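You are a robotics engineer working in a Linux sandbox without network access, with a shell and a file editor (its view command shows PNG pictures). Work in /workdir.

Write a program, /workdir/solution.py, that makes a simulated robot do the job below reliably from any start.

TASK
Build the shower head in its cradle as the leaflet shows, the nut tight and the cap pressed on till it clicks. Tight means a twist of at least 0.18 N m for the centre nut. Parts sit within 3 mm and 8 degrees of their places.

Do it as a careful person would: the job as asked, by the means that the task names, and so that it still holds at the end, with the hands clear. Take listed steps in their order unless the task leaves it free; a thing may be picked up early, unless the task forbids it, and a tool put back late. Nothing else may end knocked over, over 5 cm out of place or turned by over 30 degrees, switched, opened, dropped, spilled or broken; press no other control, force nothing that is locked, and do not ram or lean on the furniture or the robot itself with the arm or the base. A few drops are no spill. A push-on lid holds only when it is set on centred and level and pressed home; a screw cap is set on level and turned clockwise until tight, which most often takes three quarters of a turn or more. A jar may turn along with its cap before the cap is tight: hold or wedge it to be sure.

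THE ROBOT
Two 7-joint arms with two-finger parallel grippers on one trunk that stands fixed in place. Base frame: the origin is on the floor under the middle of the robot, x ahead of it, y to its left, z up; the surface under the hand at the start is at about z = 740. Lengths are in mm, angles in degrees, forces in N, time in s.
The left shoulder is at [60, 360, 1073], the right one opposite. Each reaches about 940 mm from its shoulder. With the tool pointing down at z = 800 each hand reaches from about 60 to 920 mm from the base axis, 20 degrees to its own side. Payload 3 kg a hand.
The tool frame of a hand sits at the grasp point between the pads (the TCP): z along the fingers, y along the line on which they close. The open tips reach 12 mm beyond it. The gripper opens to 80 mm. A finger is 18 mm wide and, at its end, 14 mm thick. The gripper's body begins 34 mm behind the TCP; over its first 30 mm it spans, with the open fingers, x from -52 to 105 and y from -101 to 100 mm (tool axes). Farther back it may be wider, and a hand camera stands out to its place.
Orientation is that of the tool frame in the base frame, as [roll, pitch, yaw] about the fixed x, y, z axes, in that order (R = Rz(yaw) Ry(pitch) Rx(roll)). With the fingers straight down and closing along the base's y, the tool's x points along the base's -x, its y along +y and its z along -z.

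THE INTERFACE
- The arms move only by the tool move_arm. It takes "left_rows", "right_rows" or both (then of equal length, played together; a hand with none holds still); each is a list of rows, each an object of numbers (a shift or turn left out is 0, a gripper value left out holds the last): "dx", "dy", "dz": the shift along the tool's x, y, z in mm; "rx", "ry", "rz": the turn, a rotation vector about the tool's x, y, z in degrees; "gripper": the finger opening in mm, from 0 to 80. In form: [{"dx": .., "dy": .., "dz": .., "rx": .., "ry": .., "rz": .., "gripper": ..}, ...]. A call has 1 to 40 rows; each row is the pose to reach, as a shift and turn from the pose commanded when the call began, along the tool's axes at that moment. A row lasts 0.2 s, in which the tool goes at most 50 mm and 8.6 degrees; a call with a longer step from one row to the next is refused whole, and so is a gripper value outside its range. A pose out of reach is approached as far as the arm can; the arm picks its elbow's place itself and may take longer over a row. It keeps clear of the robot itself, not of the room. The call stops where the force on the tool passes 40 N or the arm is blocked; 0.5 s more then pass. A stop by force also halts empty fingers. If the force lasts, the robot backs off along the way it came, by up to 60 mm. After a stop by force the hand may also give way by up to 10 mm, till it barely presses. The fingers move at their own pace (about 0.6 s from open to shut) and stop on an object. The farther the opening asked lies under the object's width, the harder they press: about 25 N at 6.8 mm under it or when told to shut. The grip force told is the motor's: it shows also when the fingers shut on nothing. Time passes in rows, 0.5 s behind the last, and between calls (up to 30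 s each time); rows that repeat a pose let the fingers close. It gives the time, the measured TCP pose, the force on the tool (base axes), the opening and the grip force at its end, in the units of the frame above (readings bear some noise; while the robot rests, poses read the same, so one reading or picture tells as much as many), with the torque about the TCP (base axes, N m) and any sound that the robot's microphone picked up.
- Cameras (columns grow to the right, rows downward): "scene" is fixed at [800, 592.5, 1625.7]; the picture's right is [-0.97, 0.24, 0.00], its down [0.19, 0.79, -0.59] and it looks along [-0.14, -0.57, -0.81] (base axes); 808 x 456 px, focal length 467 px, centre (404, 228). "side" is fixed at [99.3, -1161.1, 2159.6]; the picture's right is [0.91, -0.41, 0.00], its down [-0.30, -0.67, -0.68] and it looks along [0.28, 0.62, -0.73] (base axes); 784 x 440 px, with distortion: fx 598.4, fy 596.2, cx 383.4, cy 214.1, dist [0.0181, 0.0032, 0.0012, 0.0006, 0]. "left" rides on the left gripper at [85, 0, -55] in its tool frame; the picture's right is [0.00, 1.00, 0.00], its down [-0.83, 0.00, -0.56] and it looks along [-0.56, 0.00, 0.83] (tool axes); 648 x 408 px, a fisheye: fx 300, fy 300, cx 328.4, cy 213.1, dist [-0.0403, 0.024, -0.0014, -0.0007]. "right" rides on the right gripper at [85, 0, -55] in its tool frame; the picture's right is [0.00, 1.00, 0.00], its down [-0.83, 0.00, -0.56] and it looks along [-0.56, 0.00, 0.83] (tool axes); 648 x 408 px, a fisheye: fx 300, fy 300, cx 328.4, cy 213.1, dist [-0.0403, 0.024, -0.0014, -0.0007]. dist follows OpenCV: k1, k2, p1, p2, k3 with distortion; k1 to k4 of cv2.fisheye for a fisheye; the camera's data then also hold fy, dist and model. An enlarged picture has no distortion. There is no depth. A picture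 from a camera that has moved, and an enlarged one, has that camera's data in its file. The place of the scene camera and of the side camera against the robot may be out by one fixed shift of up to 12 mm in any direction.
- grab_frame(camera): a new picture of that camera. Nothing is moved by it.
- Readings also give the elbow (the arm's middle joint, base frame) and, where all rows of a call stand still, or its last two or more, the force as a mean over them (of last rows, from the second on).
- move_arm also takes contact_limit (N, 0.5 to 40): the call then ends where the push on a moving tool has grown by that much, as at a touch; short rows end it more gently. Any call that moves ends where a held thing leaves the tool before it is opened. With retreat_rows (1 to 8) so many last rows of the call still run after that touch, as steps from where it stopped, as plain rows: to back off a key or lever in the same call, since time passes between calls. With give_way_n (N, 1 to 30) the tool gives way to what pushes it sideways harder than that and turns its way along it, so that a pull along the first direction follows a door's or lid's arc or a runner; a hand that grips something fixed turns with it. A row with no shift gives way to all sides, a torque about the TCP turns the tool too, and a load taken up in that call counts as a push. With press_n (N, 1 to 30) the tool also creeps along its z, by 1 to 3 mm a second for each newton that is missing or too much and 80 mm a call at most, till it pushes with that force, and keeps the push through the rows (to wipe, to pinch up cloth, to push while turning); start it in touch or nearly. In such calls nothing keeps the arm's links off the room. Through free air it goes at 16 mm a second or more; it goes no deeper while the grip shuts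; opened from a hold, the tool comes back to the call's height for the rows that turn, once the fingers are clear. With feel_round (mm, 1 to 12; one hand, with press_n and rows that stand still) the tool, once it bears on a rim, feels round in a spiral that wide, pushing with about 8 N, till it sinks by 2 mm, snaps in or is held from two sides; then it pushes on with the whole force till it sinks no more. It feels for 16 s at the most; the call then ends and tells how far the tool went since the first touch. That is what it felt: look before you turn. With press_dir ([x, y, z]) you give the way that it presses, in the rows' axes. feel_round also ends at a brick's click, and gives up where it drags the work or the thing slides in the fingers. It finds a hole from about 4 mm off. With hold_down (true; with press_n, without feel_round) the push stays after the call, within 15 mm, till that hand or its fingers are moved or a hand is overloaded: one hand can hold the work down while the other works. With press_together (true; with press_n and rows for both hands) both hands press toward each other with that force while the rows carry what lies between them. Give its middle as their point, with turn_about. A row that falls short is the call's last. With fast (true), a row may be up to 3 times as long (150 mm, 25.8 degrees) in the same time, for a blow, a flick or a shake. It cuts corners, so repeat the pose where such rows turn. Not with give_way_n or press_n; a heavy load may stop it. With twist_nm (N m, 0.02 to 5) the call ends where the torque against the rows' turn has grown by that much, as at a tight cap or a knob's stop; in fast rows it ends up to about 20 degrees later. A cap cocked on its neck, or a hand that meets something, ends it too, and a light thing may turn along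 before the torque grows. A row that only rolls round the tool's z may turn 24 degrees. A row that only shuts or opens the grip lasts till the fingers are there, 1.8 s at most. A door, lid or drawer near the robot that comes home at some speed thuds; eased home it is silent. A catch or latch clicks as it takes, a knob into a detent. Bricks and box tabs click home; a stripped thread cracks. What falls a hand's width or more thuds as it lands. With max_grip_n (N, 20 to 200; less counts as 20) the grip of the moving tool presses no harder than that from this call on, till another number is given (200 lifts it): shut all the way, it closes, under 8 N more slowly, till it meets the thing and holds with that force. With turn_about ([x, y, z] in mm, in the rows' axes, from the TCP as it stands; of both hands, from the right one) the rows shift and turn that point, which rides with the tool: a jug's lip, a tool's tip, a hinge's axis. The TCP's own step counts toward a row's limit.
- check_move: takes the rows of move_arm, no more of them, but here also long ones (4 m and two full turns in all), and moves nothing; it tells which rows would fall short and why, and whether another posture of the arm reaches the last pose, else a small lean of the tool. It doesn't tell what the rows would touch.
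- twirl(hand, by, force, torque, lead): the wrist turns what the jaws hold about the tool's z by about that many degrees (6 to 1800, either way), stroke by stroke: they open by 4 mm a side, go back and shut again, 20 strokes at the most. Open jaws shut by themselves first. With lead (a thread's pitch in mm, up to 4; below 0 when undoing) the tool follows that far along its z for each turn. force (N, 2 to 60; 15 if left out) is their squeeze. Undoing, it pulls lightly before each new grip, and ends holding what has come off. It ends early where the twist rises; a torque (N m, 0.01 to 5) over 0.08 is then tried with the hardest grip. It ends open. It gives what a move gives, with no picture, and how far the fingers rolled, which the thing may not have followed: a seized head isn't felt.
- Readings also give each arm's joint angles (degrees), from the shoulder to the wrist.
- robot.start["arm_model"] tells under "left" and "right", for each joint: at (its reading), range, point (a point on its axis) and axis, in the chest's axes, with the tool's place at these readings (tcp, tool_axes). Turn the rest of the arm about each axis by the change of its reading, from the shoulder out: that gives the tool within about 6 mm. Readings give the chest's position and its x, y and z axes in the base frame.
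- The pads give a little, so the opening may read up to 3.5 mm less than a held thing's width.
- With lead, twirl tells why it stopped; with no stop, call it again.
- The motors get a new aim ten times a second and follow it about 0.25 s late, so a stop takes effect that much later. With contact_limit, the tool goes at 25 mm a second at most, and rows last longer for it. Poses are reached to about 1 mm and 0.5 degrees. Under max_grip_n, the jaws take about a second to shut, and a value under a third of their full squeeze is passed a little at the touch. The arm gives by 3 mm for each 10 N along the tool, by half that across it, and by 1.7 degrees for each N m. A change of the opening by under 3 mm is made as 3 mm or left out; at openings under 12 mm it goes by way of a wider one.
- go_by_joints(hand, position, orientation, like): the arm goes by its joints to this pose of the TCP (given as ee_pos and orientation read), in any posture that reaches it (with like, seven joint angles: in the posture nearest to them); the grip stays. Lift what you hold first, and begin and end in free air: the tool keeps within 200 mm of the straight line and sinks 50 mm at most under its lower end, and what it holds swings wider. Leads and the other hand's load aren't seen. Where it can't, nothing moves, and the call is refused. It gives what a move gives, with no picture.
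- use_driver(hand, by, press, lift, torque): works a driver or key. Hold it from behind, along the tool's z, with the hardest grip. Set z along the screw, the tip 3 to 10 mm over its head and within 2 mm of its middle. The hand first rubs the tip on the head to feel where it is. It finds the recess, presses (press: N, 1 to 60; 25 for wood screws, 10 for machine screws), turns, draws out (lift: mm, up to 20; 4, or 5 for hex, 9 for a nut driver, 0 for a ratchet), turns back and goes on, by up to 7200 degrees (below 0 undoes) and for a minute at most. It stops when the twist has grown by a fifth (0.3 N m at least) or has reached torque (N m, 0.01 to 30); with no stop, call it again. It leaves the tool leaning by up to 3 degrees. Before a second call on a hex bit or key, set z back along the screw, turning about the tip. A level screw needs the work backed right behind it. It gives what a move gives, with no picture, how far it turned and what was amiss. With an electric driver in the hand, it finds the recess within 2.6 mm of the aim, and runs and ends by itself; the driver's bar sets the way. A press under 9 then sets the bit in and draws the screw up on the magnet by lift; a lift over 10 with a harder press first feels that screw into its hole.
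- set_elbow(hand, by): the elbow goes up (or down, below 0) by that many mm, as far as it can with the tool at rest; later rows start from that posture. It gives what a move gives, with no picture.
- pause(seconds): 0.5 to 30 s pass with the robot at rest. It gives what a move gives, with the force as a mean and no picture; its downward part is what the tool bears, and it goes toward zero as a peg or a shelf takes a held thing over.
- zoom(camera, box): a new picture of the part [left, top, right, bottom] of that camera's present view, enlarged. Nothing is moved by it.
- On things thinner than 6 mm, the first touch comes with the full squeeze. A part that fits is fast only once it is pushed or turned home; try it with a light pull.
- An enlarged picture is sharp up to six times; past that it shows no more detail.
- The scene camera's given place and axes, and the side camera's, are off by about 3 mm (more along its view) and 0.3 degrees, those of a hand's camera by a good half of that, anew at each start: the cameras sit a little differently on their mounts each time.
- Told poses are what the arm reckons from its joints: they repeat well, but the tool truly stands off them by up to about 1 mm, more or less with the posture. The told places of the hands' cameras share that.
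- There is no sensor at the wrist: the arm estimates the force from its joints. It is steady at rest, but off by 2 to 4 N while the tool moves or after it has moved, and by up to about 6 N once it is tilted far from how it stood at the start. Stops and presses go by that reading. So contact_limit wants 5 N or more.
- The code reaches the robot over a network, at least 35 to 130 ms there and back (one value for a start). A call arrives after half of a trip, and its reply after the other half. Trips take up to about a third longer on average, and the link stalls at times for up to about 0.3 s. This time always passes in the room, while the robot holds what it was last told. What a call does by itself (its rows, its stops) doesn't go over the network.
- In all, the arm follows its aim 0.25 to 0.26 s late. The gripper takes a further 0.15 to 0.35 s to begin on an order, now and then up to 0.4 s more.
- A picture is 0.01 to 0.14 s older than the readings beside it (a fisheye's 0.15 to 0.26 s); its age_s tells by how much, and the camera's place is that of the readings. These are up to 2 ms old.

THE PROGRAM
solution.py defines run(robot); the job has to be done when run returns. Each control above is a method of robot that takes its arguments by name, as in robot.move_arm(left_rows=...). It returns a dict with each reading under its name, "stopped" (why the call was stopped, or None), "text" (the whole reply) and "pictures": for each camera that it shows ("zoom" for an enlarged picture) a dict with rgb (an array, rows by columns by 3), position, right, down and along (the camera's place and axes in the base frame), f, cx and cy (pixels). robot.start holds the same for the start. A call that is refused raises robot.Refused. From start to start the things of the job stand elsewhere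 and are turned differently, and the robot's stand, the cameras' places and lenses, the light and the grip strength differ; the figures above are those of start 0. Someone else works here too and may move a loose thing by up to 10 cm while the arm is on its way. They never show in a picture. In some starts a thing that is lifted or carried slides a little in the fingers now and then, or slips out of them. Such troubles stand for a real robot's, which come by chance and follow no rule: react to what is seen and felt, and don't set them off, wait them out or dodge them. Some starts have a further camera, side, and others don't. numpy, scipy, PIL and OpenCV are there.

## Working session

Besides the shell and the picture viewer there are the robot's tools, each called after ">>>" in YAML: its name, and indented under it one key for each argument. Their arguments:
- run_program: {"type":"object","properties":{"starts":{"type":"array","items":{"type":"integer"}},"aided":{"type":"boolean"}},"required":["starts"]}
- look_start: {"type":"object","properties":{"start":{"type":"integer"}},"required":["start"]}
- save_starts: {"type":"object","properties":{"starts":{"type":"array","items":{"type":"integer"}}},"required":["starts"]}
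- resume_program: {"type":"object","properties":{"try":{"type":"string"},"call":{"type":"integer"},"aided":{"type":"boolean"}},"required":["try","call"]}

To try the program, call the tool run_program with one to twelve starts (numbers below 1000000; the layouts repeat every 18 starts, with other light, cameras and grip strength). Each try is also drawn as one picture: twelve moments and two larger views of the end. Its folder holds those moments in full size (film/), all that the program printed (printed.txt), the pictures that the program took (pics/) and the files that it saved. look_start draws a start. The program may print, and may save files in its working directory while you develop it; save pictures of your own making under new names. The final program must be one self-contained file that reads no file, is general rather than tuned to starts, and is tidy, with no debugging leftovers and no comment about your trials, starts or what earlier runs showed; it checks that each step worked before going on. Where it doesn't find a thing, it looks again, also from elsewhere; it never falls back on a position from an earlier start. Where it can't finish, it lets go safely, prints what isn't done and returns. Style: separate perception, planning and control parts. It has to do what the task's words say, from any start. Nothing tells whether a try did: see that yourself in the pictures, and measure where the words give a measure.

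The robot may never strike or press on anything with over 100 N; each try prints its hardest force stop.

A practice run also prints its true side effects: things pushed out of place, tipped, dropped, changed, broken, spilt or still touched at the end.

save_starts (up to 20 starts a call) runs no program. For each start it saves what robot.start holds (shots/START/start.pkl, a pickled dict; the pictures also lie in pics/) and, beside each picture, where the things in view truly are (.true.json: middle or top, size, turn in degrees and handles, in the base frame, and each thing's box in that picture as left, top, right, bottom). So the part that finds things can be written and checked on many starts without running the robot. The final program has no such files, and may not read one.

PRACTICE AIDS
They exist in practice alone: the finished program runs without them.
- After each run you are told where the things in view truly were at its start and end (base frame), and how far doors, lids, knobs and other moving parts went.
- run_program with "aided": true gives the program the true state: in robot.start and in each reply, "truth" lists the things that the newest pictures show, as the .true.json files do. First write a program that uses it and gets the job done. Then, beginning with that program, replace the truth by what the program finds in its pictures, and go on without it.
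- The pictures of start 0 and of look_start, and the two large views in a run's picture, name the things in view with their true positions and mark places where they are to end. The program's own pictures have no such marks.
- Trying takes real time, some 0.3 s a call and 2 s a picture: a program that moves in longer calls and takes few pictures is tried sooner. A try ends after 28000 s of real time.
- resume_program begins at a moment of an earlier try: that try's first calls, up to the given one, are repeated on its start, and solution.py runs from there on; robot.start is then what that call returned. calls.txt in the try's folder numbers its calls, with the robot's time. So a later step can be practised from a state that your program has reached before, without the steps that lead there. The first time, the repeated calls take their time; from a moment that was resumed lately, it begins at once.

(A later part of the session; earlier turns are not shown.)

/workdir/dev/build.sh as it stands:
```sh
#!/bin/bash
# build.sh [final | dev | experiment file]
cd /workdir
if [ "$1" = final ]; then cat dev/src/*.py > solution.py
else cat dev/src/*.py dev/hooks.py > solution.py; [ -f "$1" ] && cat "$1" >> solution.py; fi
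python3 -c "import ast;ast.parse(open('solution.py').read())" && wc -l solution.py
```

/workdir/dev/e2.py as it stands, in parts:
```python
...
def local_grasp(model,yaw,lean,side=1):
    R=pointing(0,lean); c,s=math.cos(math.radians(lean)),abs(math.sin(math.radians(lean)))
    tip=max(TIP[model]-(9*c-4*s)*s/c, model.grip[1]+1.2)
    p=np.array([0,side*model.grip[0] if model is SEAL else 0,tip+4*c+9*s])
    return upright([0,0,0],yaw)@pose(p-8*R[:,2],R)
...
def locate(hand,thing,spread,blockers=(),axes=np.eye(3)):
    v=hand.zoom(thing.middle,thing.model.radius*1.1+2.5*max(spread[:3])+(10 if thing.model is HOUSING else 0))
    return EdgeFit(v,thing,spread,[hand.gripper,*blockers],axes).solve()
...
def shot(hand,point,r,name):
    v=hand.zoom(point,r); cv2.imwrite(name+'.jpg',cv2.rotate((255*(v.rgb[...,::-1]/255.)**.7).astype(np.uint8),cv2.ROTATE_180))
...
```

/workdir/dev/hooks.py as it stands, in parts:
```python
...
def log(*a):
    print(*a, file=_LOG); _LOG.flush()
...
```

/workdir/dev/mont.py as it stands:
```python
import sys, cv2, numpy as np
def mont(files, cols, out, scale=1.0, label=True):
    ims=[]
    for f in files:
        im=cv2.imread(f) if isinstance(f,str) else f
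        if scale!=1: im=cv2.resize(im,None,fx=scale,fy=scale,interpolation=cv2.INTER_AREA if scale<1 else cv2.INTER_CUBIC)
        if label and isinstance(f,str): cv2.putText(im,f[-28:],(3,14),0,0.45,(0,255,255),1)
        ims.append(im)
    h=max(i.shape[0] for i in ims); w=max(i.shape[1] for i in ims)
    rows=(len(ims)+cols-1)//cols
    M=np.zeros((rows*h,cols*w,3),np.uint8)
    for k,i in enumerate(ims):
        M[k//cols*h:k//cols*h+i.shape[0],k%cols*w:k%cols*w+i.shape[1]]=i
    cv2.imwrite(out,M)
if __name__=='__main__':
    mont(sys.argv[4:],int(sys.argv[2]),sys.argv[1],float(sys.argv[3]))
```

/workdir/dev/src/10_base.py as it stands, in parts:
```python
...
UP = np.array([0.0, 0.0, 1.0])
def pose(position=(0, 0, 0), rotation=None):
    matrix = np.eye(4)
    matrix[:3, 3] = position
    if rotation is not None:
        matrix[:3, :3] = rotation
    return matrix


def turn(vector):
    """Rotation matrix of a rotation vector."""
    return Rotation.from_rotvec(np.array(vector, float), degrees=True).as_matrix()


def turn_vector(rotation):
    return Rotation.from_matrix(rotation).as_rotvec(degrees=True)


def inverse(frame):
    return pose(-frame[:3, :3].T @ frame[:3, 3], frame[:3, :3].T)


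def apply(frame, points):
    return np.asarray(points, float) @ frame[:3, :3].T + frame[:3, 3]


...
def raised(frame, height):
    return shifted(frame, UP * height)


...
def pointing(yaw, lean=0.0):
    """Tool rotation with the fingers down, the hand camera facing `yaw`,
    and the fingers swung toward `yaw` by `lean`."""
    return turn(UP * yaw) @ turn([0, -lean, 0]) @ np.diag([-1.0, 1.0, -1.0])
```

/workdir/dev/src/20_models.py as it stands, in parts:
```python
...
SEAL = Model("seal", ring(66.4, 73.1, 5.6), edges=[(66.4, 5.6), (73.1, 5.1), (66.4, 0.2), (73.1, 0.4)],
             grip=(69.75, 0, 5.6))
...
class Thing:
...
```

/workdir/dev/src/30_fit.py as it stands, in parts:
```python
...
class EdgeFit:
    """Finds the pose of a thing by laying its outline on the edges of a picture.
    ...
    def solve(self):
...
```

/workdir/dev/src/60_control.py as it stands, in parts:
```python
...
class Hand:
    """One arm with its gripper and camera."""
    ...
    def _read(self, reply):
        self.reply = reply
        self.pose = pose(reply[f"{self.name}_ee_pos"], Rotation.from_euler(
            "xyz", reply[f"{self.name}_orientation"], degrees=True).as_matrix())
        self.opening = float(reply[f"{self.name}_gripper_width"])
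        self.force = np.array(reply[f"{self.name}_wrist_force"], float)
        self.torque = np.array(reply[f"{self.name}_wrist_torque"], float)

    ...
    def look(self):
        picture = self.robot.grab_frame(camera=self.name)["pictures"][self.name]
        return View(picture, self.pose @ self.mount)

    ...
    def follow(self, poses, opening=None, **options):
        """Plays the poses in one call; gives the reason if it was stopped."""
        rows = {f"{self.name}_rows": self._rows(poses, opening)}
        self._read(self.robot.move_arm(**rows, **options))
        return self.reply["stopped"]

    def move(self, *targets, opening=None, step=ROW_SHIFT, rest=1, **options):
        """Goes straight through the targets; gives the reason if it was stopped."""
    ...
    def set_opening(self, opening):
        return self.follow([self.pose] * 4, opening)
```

```bash
cd /workdir; grep -E "=====|fit|inhand|err|ended|final|TRUTH|stopped|place|plan|max_grip" runs/008_start0/log.txt | sed -n '/===== 4/,$p' | cut -c1-230; cd runs/008_start0; python3 ../../dev/mont.py ../../view/a.png 4 0.5 s00a.jpg s00b.jpg s03a.jpg s03c.jpg s04a.jpg s04b.jpg s04c.jpg s07c.jpg
```

```text
===== 4 rain pod
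plan (np.float64(4.257211307826606), 0, 0, array(7.))
   fit32 #136 rain pod [ 632.44 -141.7   739.53] tilt 0.1 yaw 49.0 sup 0.89 n 190 (moved [-0.56 -1.7  -0.47])
#139 t=180.4 R  n=2 g=0.0 {'max_grip_n': 20} -> [632.4, -141.6, 763.5] [180.0, 0.1, -131.0] F[-1.2, -1.6, -1.1] T[-0.12, -0.25, 0.08] w=22.6 gf=19.6 
   fit33 #143 rain pod [ 632.81 -141.2   905.78] tilt 0.5 yaw 49.0 sup 0.91 n 108 (moved [ 0.71  1.07 -0.35])
   inhand [-1.24 -0.   24.32] change [-1.27  0.17  0.35] [ 0.16 -0.45 -0.  ]
place (np.float64(0.12338729399040407), 35, np.float64(0.0), array(12.))
   fit34 #146 rain pod [674.42  38.02 837.98] tilt 0.3 yaw 34.8 sup 0.94 n 108 (moved [-0.08  0.05  0.  ])
   inhand [-1.21  0.08 24.32] change [ 0.03  0.08 -0.  ] [-0.24  0.01  0.  ]
   fit35 #147 housing [650.11  -1.24 739.47] tilt 0.1 yaw 0.0 sup 0.88 n 255 (moved [-0.25  0.22 -0.2 ])
   err [ 0.03 -0.17  0.7 ]
   ended at [ 0.74  0.47 -2.4 ]
   fit36 #155 rain pod [674.34  36.92 806.7 ] tilt 2.7 yaw 35.0 sup 0.22 n 154 (moved [ 0.98 -1.46 -3.07])
   final [ 0.98 -1.46 -3.07]
   TRUTH [('rain pod', [647.0, 39.0, 823.0], [807.0, 839.0], 158, 66.0), ('rain pod', [529.0, -50.0, 750.0], [740.0, 760.0], 0, -95.0), ('rain pod', [534.0, -179.0, 750.0], [740.0, 760.0], 0, -86.0)]
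===== 5 rain pod
plan (np.float64(11.28103225075563), 30, 8, array(7.))
   fit37 #161 rain pod [529.   -51.48 739.73] tilt 0.1 yaw -5.0 sup 0.88 n 189 (moved [-0.   -1.48 -0.27])
#164 t=206.8 R  n=2 g=0.0 {'max_grip_n': 20} -> [528.0, -52.2, 764.6] [179.9, 7.9, -154.8] F[-1.3, 0.3, -1.3] T[-0.27, -0.33, 0.0] w=22.3 gf=19.3 
   fit38 #168 rain pod [530.22 -50.95 905.06] tilt 0.6 yaw -5.0 sup 0.84 n 107 (moved [ 1.52  0.43 -0.37])
   inhand [ 0.77 -0.17 25.37] change [-1.49 -0.26  0.58] [ 0.33 -0.56 -0.  ]
place (np.float64(0.12076185722567251), 5, np.float64(0.0), array(12.))
   fit39 #171 rain pod [604.82  -0.74 838.36] tilt 0.8 yaw 5.0 sup 0.87 n 110 (moved [-0.26  0.23  0.01])
   inhand [ 0.85  0.17 25.35] change [ 0.08  0.34 -0.02] [-0.74  0.17  0.  ]
   fit40 #172 housing [650.42  -1.27 739.56] tilt 0.1 yaw 0.0 sup 0.91 n 162 (moved [ 0.06  0.19 -0.12])
   err [-0.06 -0.63  0.58]
#175 t=218.2 R  n=12 g= {'contact_limit': 7} -> [603.0, -3.0, 832.7] [-179.7, 7.6, -144.9] F[-0.9, 0.4, 0.4] T[-0.44, -0.35, -0.09] w=22.3 gf=20.1 stopped in row 12 (right hand): the force on the tool changed by as much as was ask
   ended at [ 0.67 -0.06 -2.32]
   fit41 #180 rain pod [603.91  -1.87 810.19] tilt 0.3 yaw 5.0 sup 0.81 n 191 (moved [-0.45 -0.41  0.41])
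   final [-0.45 -0.41  0.41]
   TRUTH [('rain pod', [648.0, 39.0, 823.0], [807.0, 839.0], 158, 66.0), ('rain pod', [604.0, -1.0, 820.0], [810.0, 830.0], 0, -86.0), ('rain pod', [534.0, -179.0, 750.0], [740.0, 760.0], 0, -86.0)]
===== 6 rain pod
plan (np.float64(1.8220086231627641), 20, 0, array(12.))
   fit42 #186 rain pod [ 533.69 -180.3   739.86] tilt 0.1 yaw 4.0 sup 0.90 n 190 (moved [-0.31 -1.3  -0.14])
#189 t=233.0 R  n=2 g=0.0 {'max_grip_n': 20} -> [534.0, -180.4, 764.1] [179.6, 0.3, -156.4] F[-0.9, 0.2, -1.3] T[-0.31, -0.23, -0.08] w=22.3 gf=19.2 
   fit43 #193 rain pod [ 534.89 -178.98  905.6 ] tilt 0.3 yaw 3.6 sup 0.93 n 108 (moved [ 0.99  0.45 -0.36])
   inhand [-0.67 -0.03 24.6 ] change [-1.09  0.02  0.36] [-0.41 -0.36  0.  ]
place (np.float64(0.2971626311572073), 5, np.float64(0.0), array(4.))
   fit44 #196 rain pod [673.44 -41.09 838.23] tilt 0.4 yaw 5.0 sup 0.89 n 109 (moved [ 0.04  0.11 -0.08])
   inhand [-0.76  0.05 24.67] change [-0.08  0.08  0.08] [-0.14 -0.03 -0.  ]
   fit45 #197 housing [650.56  -1.11 739.94] tilt 0.0 yaw 0.0 sup 0.79 n 233 (moved [0.2  0.35 0.26])
   err [-0.   -0.32 -0.45]
   ended at [-0.1   0.08 -2.05]
   fit46 #205 rain pod [672.03 -41.69 809.91] tilt 0.1 yaw 5.0 sup 0.87 n 191 (moved [-1.33 -0.39  0.14])
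   final [-1.33 -0.39  0.14]
   TRUTH [('rain pod', [649.0, 39.0, 823.0], [807.0, 839.0], 158, 65.0), ('rain pod', [603.0, 2.0, 820.0], [810.0, 830.0], 0, -88.0), ('rain pod', [672.0, -40.0, 820.0], [810.0, 830.0], 0, -83.0)]
===== 7 mist pod
plan (np.float64(4.506033510030966), 320, 0, array(12.))
   fit47 #211 mist pod [ 694.4  -152.01  740.18] tilt 0.2 yaw 115.0 sup 0.87 n 190 (moved [-0.6  -1.01  0.18])
#214 t=259.9 R  n=2 g=0.0 {'max_grip_n': 20} -> [695.1, -151.6, 763.8] [179.9, -0.1, -104.7] F[-0.4, 1.0, -0.3] T[-0.61, -0.39, -0.06] w=22.3 gf=19.4 
   fit48 #218 mist pod [ 694.38 -152.24  906.94] tilt 3.3 yaw 115.1 sup 0.71 n 105 (moved [ 0.45 -0.59 -0.85])
   inhand [ 0.32 -0.05 23.76] change [ 0.45 -0.59  0.84] [-0.02  2.95 -0.  ]
place (np.float64(0.5180372996420619), 70, np.float64(0.0), array(2.))
   fit49 #221 mist pod [697.24  -1.21 837.43] tilt 3.8 yaw 70.0 sup 0.97 n 107 (moved [ 0.62  0.37 -0.23])
   inhand [-0.39 -0.05 24.03] change [-0.71  0.01  0.27] [ 0.06 -3.73  0.  ]
   fit50 #222 housing [650.03  -1.24 739.8 ] tilt 0.0 yaw 0.0 sup 0.80 n 253 (moved [-0.33  0.22  0.13])
   err [ 0.14 -0.22 -0.01]
   ended at [-0.34  0.03 -2.31]
   fit51 #230 mist pod [695.26  -1.19 802.87] tilt 4.0 yaw 70.0 sup 0.48 n 145 (moved [-1.09  0.27 -6.9 ])
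   final [-1.09  0.27 -6.9 ]
   TRUTH [('mist pod', [683.0, -3.0, 825.0], [815.0, 835.0], 0, -20.0), ('mist pod', [799.0, -56.0, 750.0], [740.0, 760.0], 0, -168.0), ('mist pod', [854.0, -237.0, 750.0], [740.0, 760.0], 0, -92.0)]
===== 8 mist pod
plan None
    log('plan',best); loc=local_grasp(m,best[1],best[2],-1); g=th.pose@loc; big=m.radius>50
```

View /workdir/view/a.png

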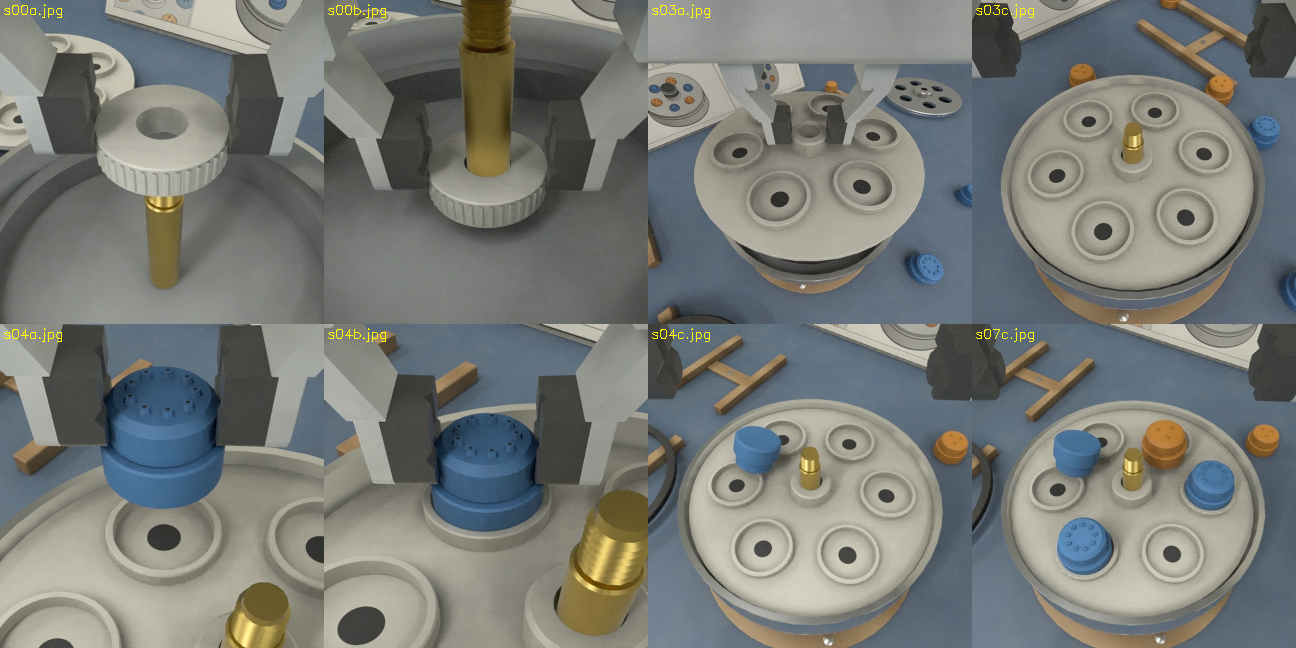

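```bash
cd /workdir; python3 - <<'E'
s=open('dev/e2.py').read()
head=s.split('def experiment')[0]
head+='''
def hands0(robot):
    L,R=Hand(robot,'left'),Hand(robot,'right')
    R.mount=R.mount@pose([-1.78,.91,1.64],turn([-.14,0,-.05])); L.mount=L.mount@pose([.69,.07,-5.56],turn([-.03,.1,-.03]))
    return L,R
'''
open('dev/ehead.py','w').write(head)
open('dev/e3.py','w').write(head+'''
def experiment(robot):
    L,R=hands0(robot); h=L; m=SEAL
    R.move(pose([560,-150,860],pointing(90,35)))
    th=Thing(SEAL,pose([585,195,750]))
    for k,(tip,force) in enumerate(((2.6,20),(2.6,60),(1.0,20),(1.0,60),(-1.5,40))):
        log('=====',tip,force)
        loc=raised(local_grasp(m,0,0,-1),tip-2.6); g=th.pose@loc
        h.move(raised(g,95),opening=80,rest=2)
        th.pose=pose([*locate(h,th,[5,5,1,.5,.5,0]).pose[:2,3],750.2]); g=th.pose@loc
        h.move(raised(g,12),opening=16,rest=3); h.move(g,step=4,contact_limit=10)
        held=Thing(m,inverse(h.pose)@th.pose); log('tip at',held.pose[2,3]-12)
        h.follow([h.pose]*2,opening=0,max_grip_n=force); h.follow([h.pose]*2)
        g=h.pose
        def inhand():
            v=h.look(); f=EdgeFit(v,Thing(m,h.pose@held.pose),[1.5,1,3,3,3,0],[h.gripper],h.pose[:3,:3]).solve(); new=inverse(h.pose)@f.pose
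            log('   inhand',new[:3,3],'change',new[:3,3]-held.pose[:3,3],turn_vector(new[:3,:3]@held.pose[:3,:3].T)); held.pose=new
        inhand()
        h.move(raised(g,8),step=2,rest=2); inhand()
        h.move(raised(g,25),step=4,rest=2); inhand(); shot(R,th.middle+20*UP+[0,-30,0],70,'r%d'%k); shot(h,apply(h.pose,[0,0,8]),22,'l%d'%k)
        h._read(robot.pause(seconds=8)); inhand()
        h.move(raised(g,10),step=4,rest=2); h.move(raised(g,50),step=20,rest=2); inhand()
        h.move(raised(g,1),step=6); h.set_opening(16); h.move(raised(g,20))
''')
E
dev/build.sh dev/e3.py
```

```text
729 solution.py
```

>>> run_program:
  starts: [0]

```text
start 0: the program ran to its end; ended at 152 s after 106 calls; force stops 3, the hardest at 40 N; side effects: none; picture: runs/009_start0/film.png
truly, at the start (base frame, mm): white strainer middle [442.0, -160.0, 744.0], turned -35.0 degrees; flow limiter middle [535.0, -279.0, 744.0], turned 124.0 degrees; rubber seal middle [585.0, 195.0, 753.0], turned -90.0 degrees; pod carrier middle [769.0, 183.0, 757.0], turned 177.0 degrees; rain pod middle [633.0, -140.0, 750.0], turned -41.0 degrees; mist pod middle [695.0, -151.0, 750.0], turned 25.0 degrees; rain pod middle [529.0, -50.0, 750.0], turned -95.0 degrees; mist pod middle [799.0, -56.0, 750.0], turned -168.0 degrees; rain pod middle [534.0, -179.0, 750.0], turned -86.0 degrees; mist pod middle [854.0, -237.0, 750.0], turned -92.0 degrees; pulse turbine middle [500.0, -365.0, 745.0], turned -149.0 degrees; spray face middle [710.0, -369.0, 750.0], turned 166.0 degrees; centre nut middle [481.0, 69.0, 746.0], turned -39.0 degrees; trim cap middle [734.0, 359.0, 748.0], turned -24.0 degrees; shower housing middle [650.0, 0.0, 796.0], turned -90.0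 degrees
truly, at the end (base frame, mm): white strainer middle [442.0, -160.0, 744.0], turned -35.0 degrees; flow limiter middle [535.0, -279.0, 744.0], turned 124.0 degrees; rubber seal middle [585.0, 195.0, 753.0], turned -90.0 degrees; pod carrier middle [769.0, 183.0, 757.0], turned 177.0 degrees; rain pod middle [633.0, -140.0, 750.0], turned -41.0 degrees; mist pod middle [695.0, -151.0, 750.0], turned 25.0 degrees; rain pod middle [529.0, -50.0, 750.0], turned -95.0 degrees; mist pod middle [799.0, -56.0, 750.0], turned -168.0 degrees; rain pod middle [534.0, -179.0, 750.0], turned -86.0 degrees; mist pod middle [854.0, -237.0, 750.0], turned -92.0 degrees; pulse turbine middle [500.0, -365.0, 745.0], turned -149.0 degrees; spray face middle [710.0, -369.0, 750.0], turned 166.0 degrees; centre nut middle [481.0, 69.0, 746.0], turned -39.0 degrees; trim cap middle [734.0, 359.0, 748.0], turned -24.0 degrees; shower housing middle [651.0, -1.0, 796.0], turned -90.0 degrees; leaflet middle [1000.0, 8.0, 873.0], turned -89.0 degrees
```

```bash
cd /workdir; grep -E "=====|fit|inhand|tip at|stopped|max_grip" runs/009_start0/log.txt | cut -c1-220; cd runs/009_start0; python3 ../../dev/mont.py ../../view/a.png 4 0.45 r0.jpg r1.jpg r2.jpg r4.jpg l0.jpg l1.jpg l2.jpg l4.jpg
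```

```text
===== 2.6 20
   fit0 #3 seal [584.38 194.17 750.36] tilt 0.2 yaw 0.0 sup 0.95 n 337 (moved [-0.62 -0.83  0.36])
#5 t=8.7 L  n=5 g= {'contact_limit': 10} -> [586.2, 123.5, 779.0] [-178.5, 0.7, 179.9] F[1.3, 0.7, 3.2] T[-0.07, 0.1, 0.04] w=15.5 gf=0.3 stopped in row 3 (left hand): the force on the tool changed by as much as was aske
tip at 14.914293232168575
#6 t=11.0 L  n=2 g=0.0 {'max_grip_n': 20} -> [586.2, 123.1, 779.2] [-178.6, 0.7, 179.8] F[2.3, 0.3, 1.4] T[0.04, 0.2, 0.06] w=0.0 gf=19.3 
   fit1 #8 seal [584.33 193.84 750.48] tilt 0.2 yaw -0.1 sup 0.94 n 272 (moved [-0.27  0.02 -0.04])
   inhand [ 2.57 71.42 26.95] change [0.27 0.02 0.04] [-0.02  0.15 -0.  ]
   fit2 #10 seal [584.3  193.76 750.39] tilt 0.2 yaw -0.1 sup 0.95 n 288 (moved [ 0.07  0.02 -7.49])
   inhand [ 2.59 71.62 34.44] change [0.02 0.2  7.49] [-0.   -0.02  0.  ]
   fit3 #12 seal [584.24 193.8  751.01] tilt 0.2 yaw -0.1 sup 0.95 n 311 (moved [ -0.26  -0.36 -17.48])
   inhand [ 3.06 71.68 51.92] change [ 0.47  0.07 17.48] [ 0.12  0.1  -0.  ]
   fit4 #16 seal [584.31 193.88 750.76] tilt 0.3 yaw -0.1 sup 0.95 n 317 (moved [ 0.07  0.08 -0.15])
   inhand [ 2.99 71.77 52.07] change [-0.07  0.08  0.15] [-0.1 -0.   0. ]
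   fit5 #19 seal [585.31 192.77 759.42] tilt 7.0 yaw -0.3 sup 0.51 n 326 (moved [  1.1   -1.01 -15.74])
   inhand [ 2.08 71.15 67.84] change [-0.91 -0.62 15.77] [ 6.89  1.44 -0.  ]
===== 2.6 60
   fit6 #24 seal [584.53 194.02 750.5 ] tilt 0.1 yaw 0.0 sup 0.96 n 337 (moved [ 0.15 -0.15  0.3 ])
#25 t=37.6 L  n=5 g=16.0  -> [583.5, 124.4, 781.3] [179.9, -0.8, 180.0] F[0.7, -0.3, 2.3] T[0.03, -0.03, 0.21] w=64.2 gf=0.0 stops so far: 1, the hardest at 40 N | stopped in row 4 (left hand): the force on the tool pass
#26 t=39.0 L  n=6 g= {'contact_limit': 10} -> [584.7, 124.2, 779.9] [-179.3, 0.1, -179.8] F[0.5, 0.9, 0.9] T[0.0, 0.07, 0.19] w=64.2 gf=0.1 stops so far: 1, the hardest at 40 N | stopped in row 3 (left hand): the force o
tip at 16.844858043960244
#27 t=40.6 L  n=2 g=0.0 {'max_grip_n': 60} -> [584.2, 124.1, 781.1] [-179.9, 0.0, -179.7] F[1.8, 1.0, 2.7] T[-0.25, 0.16, 0.08] w=0.0 gf=19.7 stops so far: 1, the hardest at 40 N
   fit7 #29 seal [584.29 193.69 750.66] tilt 0.2 yaw 0.1 sup 0.97 n 268 (moved [ 0.44 -0.54 -1.47])
   inhand [-0.45 69.64 30.32] change [-0.44 -0.54  1.47] [ 0.45 -0.02 -0.  ]
   fit8 #31 seal [584.38 193.88 750.44] tilt 0.1 yaw 0.0 sup 0.95 n 281 (moved [ 0.72 -0.42 -7.4 ])
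   inhand [-1.19 69.18 37.72] change [-0.73 -0.46  7.4 ] [ 0.42 -0.13  0.  ]
   fit9 #33 seal [583.89 192.14 754.26] tilt 2.0 yaw 0.0 sup 0.70 n 305 (moved [ -1.52  -1.21 -13.88])
   inhand [ 0.29 68.03 51.6 ] change [ 1.48 -1.16 13.89] [ 1.57 -0.39  0.  ]
   fit10 #37 seal [584.47 193.81 750.7 ] tilt 0.2 yaw -0.0 sup 0.94 n 309 (moved [ 0.58  1.67 -3.46])
   inhand [-0.3  69.71 55.06] change [-0.59  1.68  3.45] [-2.04  0.47 -0.  ]
   fit11 #40 seal [585.33 192.16 760.  ] tilt 7.2 yaw 0.3 sup 0.51 n 317 (moved [  1.35  -1.65 -16.05])
   inhand [-1.64 68.05 71.1 ] change [-1.34 -1.66 16.05] [ 7.18  2.21 -0.  ]
===== 1.0 20
   fit12 #45 seal [584.58 194.   750.47] tilt 0.2 yaw 0.0 sup 0.96 n 336 (moved [ 0.06 -0.02  0.27])
#47 t=68.7 L  n=6 g= {'contact_limit': 10} -> [585.7, 122.9, 778.4] [-178.1, 1.1, 179.6] F[-3.0, -0.2, 5.7] T[-0.51, -0.21, -0.03] w=16.1 gf=0.1 stops so far: 1, the hardest at 40 N | stopped in row 3 (left hand): the fo
tip at 13.791278927818666
#48 t=70.1 L  n=2 g=0.0 {'max_grip_n': 20} -> [585.9, 123.4, 778.8] [-178.3, 0.7, 179.6] F[-0.7, 0.1, 0.5] T[-0.04, -0.09, 0.1] w=0.3 gf=0.1 stops so far: 1, the hardest at 40 N
   fit13 #50 seal [584.41 193.74 750.51] tilt 0.3 yaw 0.0 sup 0.95 n 271 (moved [-0.27 -0.76 -0.35])
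   inhand [ 2.42 71.23 26.16] change [ 0.27 -0.76  0.37] [-0.07 -0.36  0.  ]
   fit14 #52 seal [584.42 193.98 750.73] tilt 0.2 yaw 0.0 sup 0.94 n 287 (moved [-0.1   0.05 -7.09])
   inhand [ 2.61 71.49 33.24] change [0.18 0.26 7.08] [ 0.1   0.05 -0.  ]
   fit15 #54 seal [584.33 193.85 750.77] tilt 0.2 yaw 0.0 sup 0.95 n 312 (moved [  0.01  -0.44 -17.86])
   inhand [ 2.81 71.58 51.1 ] change [ 0.2   0.09 17.86] [ 0.08  0.13 -0.  ]
   fit16 #58 seal [584.37 193.93 750.62] tilt 0.2 yaw 0.0 sup 0.92 n 316 (moved [ 0.04  0.19 -0.15])
   inhand [ 2.77 71.77 51.24] change [-0.04  0.19  0.14] [-0.09 -0.12  0.  ]
   fit17 #61 seal [586.83 192.13 760.06] tilt 8.0 yaw -0.5 sup 0.51 n 321 (moved [  2.46  -0.8  -14.77])
   inhand [ 0.49 71.42 66.05] change [-2.28 -0.35 14.81] [ 6.99  4.11 -0.  ]
===== 1.0 60
   fit18 #66 seal [584.54 194.24 750.59] tilt 0.2 yaw -0.0 sup 0.95 n 338 (moved [-0.05  0.24  0.39])
#67 t=96.7 L  n=5 g=16.0  -> [584.6, 124.2, 780.8] [-179.8, -0.3, 179.8] F[1.8, 0.9, 2.3] T[-0.09, -0.02, 0.19] w=63.9 gf=0.9 stops so far: 2, the hardest at 40 N | stopped in row 4 (left hand): the force on the tool pas
#68 t=97.9 L  n=6 g= {'contact_limit': 10} -> [585.0, 123.8, 780.5] [-179.7, -0.2, 179.5] F[1.3, 0.8, 1.9] T[0.02, 0.03, 0.17] w=63.9 gf=0.0 stops so far: 2, the hardest at 40 N | stopped in row 3 (left hand): the force 
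tip at 17.934372024765707
#69 t=99.7 L  n=2 g=0.0 {'max_grip_n': 60} -> [584.9, 124.0, 780.6] [-179.8, -0.4, 179.7] F[-0.3, -0.1, 4.2] T[-0.13, 0.0, 0.06] w=0.0 gf=15.0 stops so far: 2, the hardest at 40 N
   fit19 #71 seal [584.45 193.82 750.24] tilt 0.2 yaw 0.2 sup 0.96 n 271 (moved [ 0.36 -0.67 -0.18])
   inhand [ 0.6  69.92 30.12] change [-0.37 -0.67  0.18] [-0.09 -0.21  0.  ]
   fit20 #73 seal [584.24 193.93 750.74] tilt 0.1 yaw 0.3 sup 0.94 n 282 (moved [ 0.41 -0.55 -7.37])
   inhand [ 0.11 69.37 37.48] change [-0.49 -0.56  7.36] [ 0.38 -0.09  0.  ]
   fit21 #75 seal [584.26 193.8  750.81] tilt 0.3 yaw 0.3 sup 0.93 n 311 (moved [ -0.7    1.14 -17.31])
   inhand [ 0.79 70.5  54.79] change [ 0.67  1.13 17.31] [-0.04  0.67  0.  ]
   fit22 #79 seal [584.34 193.9  750.54] tilt 0.2 yaw 0.3 sup 0.92 n 312 (moved [ 0.07  0.1  -0.17])
   inhand [ 0.71 70.6  54.96] change [-0.07  0.1   0.17] [-0.07 -0.09  0.  ]
   fit23 #82 seal [583.28 191.35 759.97] tilt 5.5 yaw 0.4 sup 0.53 n 318 (moved [ -0.57  -3.05 -16.4 ])
   inhand [ 1.13 67.52 71.36] change [ 0.42 -3.08 16.4 ] [ 5.09 -3.05 -0.  ]
===== -1.5 40
   fit24 #87 seal [584.41 194.28 750.63] tilt 0.2 yaw 0.0 sup 0.95 n 337 (moved [-0.12  0.04  0.43])
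#88 t=126.2 L  n=5 g=16.0  -> [585.9, 124.8, 780.5] [-179.7, 0.1, 179.9] F[-0.8, 0.8, 1.6] T[-0.02, -0.22, 0.14] w=21.7 gf=2.4 stops so far: 3, the hardest at 40 N | stopped in row 4 (left hand): the force on the tool pa
#89 t=127.3 L  n=6 g= {'contact_limit': 10} -> [586.2, 123.9, 780.8] [180.0, -0.2, 179.8] F[0.8, 0.9, 2.1] T[-0.18, 0.13, 0.17] w=40.3 gf=0.0 stops so far: 3, the hardest at 40 N | stopped in row 3 (left hand): the force
tip at 18.606906305085886
#90 t=128.8 L  n=2 g=0.0 {'max_grip_n': 40} -> [586.1, 123.9, 780.9] [180.0, -0.2, 179.8] F[1.0, 0.3, 0.7] T[-0.09, 0.16, 0.17] w=0.0 gf=18.8 stops so far: 3, the hardest at 40 N
   fit25 #92 seal [584.68 193.94 750.44] tilt 0.2 yaw -0.0 sup 0.95 n 272 (moved [ 0.37 -0.34  0.14])
   inhand [ 1.56 70.04 30.47] change [-0.37 -0.34 -0.14] [-0.19  0.05 -0.  ]
   fit26 #94 seal [584.27 194.02 750.48] tilt 0.1 yaw -0.0 sup 0.94 n 287 (moved [ 0.28 -0.12 -7.16])
   inhand [ 1.25 69.91 37.63] change [-0.31 -0.12  7.16] [0.05 0.01 0.  ]
   fit27 #96 seal [584.36 193.82 750.85] tilt 0.2 yaw -0.0 sup 0.92 n 312 (moved [ -0.8    0.21 -18.13])
   inhand [ 1.99 70.12 55.76] change [ 0.74  0.2  18.13] [0.09 0.15 0.  ]
   fit28 #100 seal [584.38 193.84 750.62] tilt 0.2 yaw -0.0 sup 0.94 n 314 (moved [ 0.12  0.12 -0.13])
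   inhand [ 1.87 70.23 55.89] change [-0.12  0.12  0.13] [-0.12 -0.14  0.  ]
   fit29 #103 seal [585.67 193.56 760.64] tilt 8.4 yaw -0.1 sup 0.47 n 318 (moved [  1.59  -0.78 -13.67])
   inhand [ 0.23 69.46 69.56] change [-1.64 -0.77 13.67] [8.43 1.23 0.  ]
```

View /workdir/view/a.png

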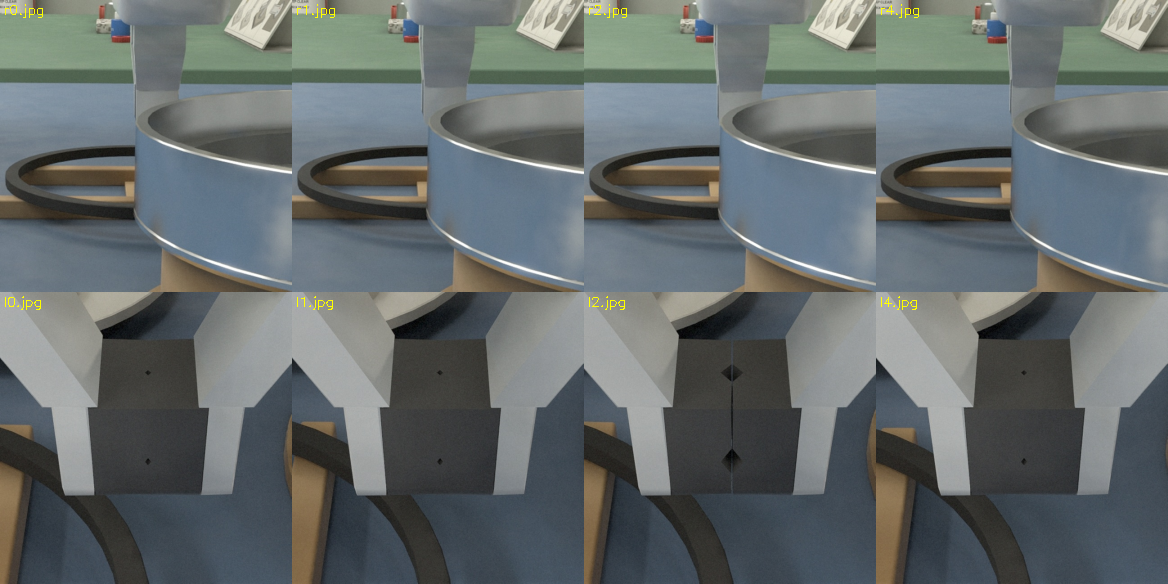

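```bash
cd /workdir; sed -i 's/local_grasp(m,0,0,-1)/local_grasp(m,0,0,1)/; s/R.move(pose(\[560,-150,860\],pointing(90,35)))/R.move(pose([450,-100,950],pointing(60,0)))/; s/; shot(R,th.middle+20\*UP+\[0,-30,0\],70,.r%d.%k)//' dev/e3.py; dev/build.sh dev/e3.py
```

```text
729 solution.py
```

>>> run_program:
  starts: [0]
  aided: true

```text
start 0: the program ran to its end; ended at 151 s after 101 calls; force stops 0; side effects: none; picture: runs/010_start0/film.png
truly, at the start (base frame, mm): white strainer middle [442.0, -160.0, 744.0], turned -35.0 degrees; flow limiter middle [535.0, -279.0, 744.0], turned 124.0 degrees; rubber seal middle [585.0, 195.0, 753.0], turned -90.0 degrees; pod carrier middle [769.0, 183.0, 757.0], turned 177.0 degrees; rain pod middle [633.0, -140.0, 750.0], turned -41.0 degrees; mist pod middle [695.0, -151.0, 750.0], turned 25.0 degrees; rain pod middle [529.0, -50.0, 750.0], turned -95.0 degrees; mist pod middle [799.0, -56.0, 750.0], turned -168.0 degrees; rain pod middle [534.0, -179.0, 750.0], turned -86.0 degrees; mist pod middle [854.0, -237.0, 750.0], turned -92.0 degrees; pulse turbine middle [500.0, -365.0, 745.0], turned -149.0 degrees; spray face middle [710.0, -369.0, 750.0], turned 166.0 degrees; centre nut middle [481.0, 69.0, 746.0], turned -39.0 degrees; trim cap middle [734.0, 359.0, 748.0], turned -24.0 degrees; shower housing middle [650.0, 0.0, 796.0], turned -90.0 degrees
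truly, at the end (base frame, mm): white strainer middle [442.0, -160.0, 744.0], turned -35.0 degrees; flow limiter middle [535.0, -279.0, 744.0], turned 124.0 degrees; rubber seal middle [587.0, 197.0, 753.0], turned -89.0 degrees; pod carrier middle [769.0, 183.0, 757.0], turned 177.0 degrees; rain pod middle [633.0, -140.0, 750.0], turned -41.0 degrees; mist pod middle [695.0, -151.0, 750.0], turned 25.0 degrees; rain pod middle [529.0, -50.0, 750.0], turned -95.0 degrees; mist pod middle [799.0, -56.0, 750.0], turned -168.0 degrees; rain pod middle [534.0, -179.0, 750.0], turned -86.0 degrees; mist pod middle [854.0, -237.0, 750.0], turned -92.0 degrees; pulse turbine middle [500.0, -365.0, 745.0], turned -149.0 degrees; spray face middle [710.0, -369.0, 750.0], turned 166.0 degrees; centre nut middle [481.0, 69.0, 746.0], turned -39.0 degrees; trim cap middle [734.0, 359.0, 748.0], turned -24.0 degrees; shower housing middle [650.0, 0.0, 796.0], turned -90.0 degrees
```

```bash
cd /workdir; d=$(ls -d runs/* | tail -1); grep -E "=====|inhand|tip at|stopped|max_grip|pause" $d/log.txt | cut -c1-200; grep fit $d/log.txt | awk '{for(i=1;i<=NF;i++) if($i=="sup") printf "%s ", $(i+1)}'; cd $d; python3 ../../dev/mont.py ../../view/a.png 4 0.45 l0.jpg l1.jpg l3.jpg l4.jpg fits/003.jpg fits/009.jpg fits/021.jpg fits/027.jpg
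```

```text
===== 2.6 20
tip at 3.2217545104033434
#6 t=9.7 L  n=2 g=0.0 {'max_grip_n': 20} -> [585.3, 264.3, 765.3] [-179.9, 0.1, -179.9] F[2.1, 0.4, 1.4] T[-0.03, 0.18, 0.12] w=6.2 gf=22.2 
   inhand [ -0.13 -69.96  15.33] change [-0.57  0.21  0.1 ] [ 0.14  0.07 -0.  ]
   inhand [ -0.09 -69.96  15.34] change [0.04 0.01 0.02] [-0.06  0.01 -0.  ]
   inhand [ -0.11 -69.96  15.39] change [-0.02 -0.    0.04] [-0.02 -0.04 -0.  ]
#14 t=23.8 R pause n= g= {'seconds': 8} -> [449.5, -99.9, 950.1] [-179.9, -0.1, -120.2] F[-0.4, -0.4, -1.4] T[-0.17, -0.32, -0.08] w=80.0 gf=0.1 
   inhand [ -0.1  -69.99  15.58] change [ 0.   -0.03  0.19] [-0.13  0.01 -0.  ]
   inhand [ -0.09 -70.    15.69] change [ 0.01 -0.    0.11] [-0.04  0.05 -0.  ]
===== 2.6 60
tip at 2.999980787419304
#26 t=38.8 L  n=2 g=0.0 {'max_grip_n': 60} -> [584.8, 265.6, 765.1] [-180.0, -0.1, -179.9] F[0.3, -0.7, 2.9] T[0.01, -0.09, 0.22] w=6.2 gf=24.7 
   inhand [ -0.06 -70.04  14.93] change [-0.03  0.35 -0.07] [0.46 0.01 0.  ]
   inhand [ -0.   -70.    14.93] change [ 0.05  0.04 -0.  ] [-0.07  0.01 -0.  ]
   inhand [  0.   -70.01  14.94] change [ 0.   -0.01  0.01] [-0.06 -0.02 -0.  ]
#34 t=53.1 R pause n= g= {'seconds': 8} -> [449.9, -99.8, 949.9] [-179.9, -0.1, -120.2] F[-0.9, -1.1, -1.7] T[-0.09, -0.28, 0.04] w=80.0 gf=0.1 
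   inhand [ -0.01 -70.01  15.16] change [-0.01  0.    0.23] [-0.16  0.   -0.  ]
   inhand [ -0.   -69.97  15.2 ] change [0.01 0.04 0.04] [-0.07  0.02 -0.  ]
===== 1.0 20
tip at 1.3220214640610948
#46 t=68.4 L  n=2 g=0.0 {'max_grip_n': 20} -> [585.9, 265.1, 763.5] [-179.9, 0.1, 179.5] F[1.2, 1.8, 2.3] T[-0.07, 0.02, 0.27] w=6.2 gf=23.8 
   inhand [ -0.19 -69.91  13.55] change [ 0.28 -0.49  0.23] [-0.06 -0.01 -0.  ]
   inhand [ -0.22 -69.94  13.64] change [-0.03 -0.03  0.1 ] [-0.02  0.03 -0.  ]
   inhand [ -0.24 -69.93  13.71] change [-0.02  0.01  0.06] [-0.11 -0.06  0.  ]
#54 t=82.8 R pause n= g= {'seconds': 8} -> [449.9, -99.8, 949.9] [-179.9, -0.1, -120.2] F[-1.1, -0.1, -2.1] T[-0.23, -0.31, -0.16] w=80.0 gf=0.1 
   inhand [ -0.27 -69.9   14.  ] change [-0.03  0.03  0.29] [-0.2   0.03 -0.  ]
   inhand [ -0.24 -69.91  14.11] change [ 0.03 -0.01  0.11] [-0.1   0.01 -0.  ]
===== 1.0 60
tip at 1.7206257286068194
#66 t=98.3 L  n=2 g=0.0 {'max_grip_n': 60} -> [585.6, 265.0, 763.8] [-179.9, 0.1, 179.9] F[1.9, 0.3, 2.2] T[0.15, 0.08, 0.29] w=6.2 gf=25.0 
   inhand [ -0.13 -69.89  13.76] change [ 0.08 -1.01  0.04] [ 0.09  0.06 -0.  ]
   inhand [ -0.13 -69.93  13.86] change [-0.   -0.03  0.1 ] [-0.04  0.03 -0.  ]
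   inhand [ -0.17 -70.01  14.  ] change [-0.04 -0.08  0.14] [-0.02 -0.04  0.  ]
#74 t=112.6 R pause n= g= {'seconds': 8} -> [449.9, -99.8, 949.9] [-179.9, -0.1, -120.2] F[-0.9, -0.3, 0.2] T[-0.18, -0.23, -0.13] w=80.0 gf=0.0 
   inhand [ -0.14 -69.98  14.25] change [0.03 0.03 0.25] [-0.27 -0.04  0.  ]
   inhand [ -0.14 -69.93  14.31] change [-0.    0.04  0.06] [-0.11  0.01 -0.  ]
===== -1.5 40
tip at -1.6998895094452564
#86 t=127.7 L  n=2 g=0.0 {'max_grip_n': 40} -> [586.3, 265.5, 760.6] [-180.0, -0.2, 179.7] F[-0.1, -0.8, 1.9] T[-0.02, 0.03, 0.31] w=6.5 gf=25.1 
   inhand [ -0.17 -69.88  10.69] change [-0.18 -0.28  0.39] [-0.1   0.08 -0.  ]
   inhand [ -0.21 -69.89  10.77] change [-0.04 -0.01  0.08] [ 0.02  0.01 -0.  ]
   inhand [ -0.24 -69.94  10.86] change [-0.03 -0.05  0.09] [-0.06 -0.01 -0.  ]
#94 t=141.8 R pause n= g= {'seconds': 8} -> [449.9, -99.8, 949.9] [-179.9, -0.1, -120.2] F[-1.0, -1.0, 0.2] T[-0.09, -0.38, -0.1] w=80.0 gf=0.0 
   inhand [ -0.31 -69.88  11.1 ] change [-0.06  0.05  0.24] [-0.25 -0.02 -0.  ]
   inhand [ -0.31 -69.94  11.25] change [-0.   -0.05  0.14] [-0.06  0.01 -0.  ]
0.96 0.91 0.92 0.93 0.94 0.92 0.95 0.91 0.92 0.94 0.92 0.92 0.95 0.91 0.92 0.93 0.94 0.92 0.95 0.90 0.92 0.93 0.94 0.92 0.96 0.90 0.93 0.94 0.93 0.92 
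```

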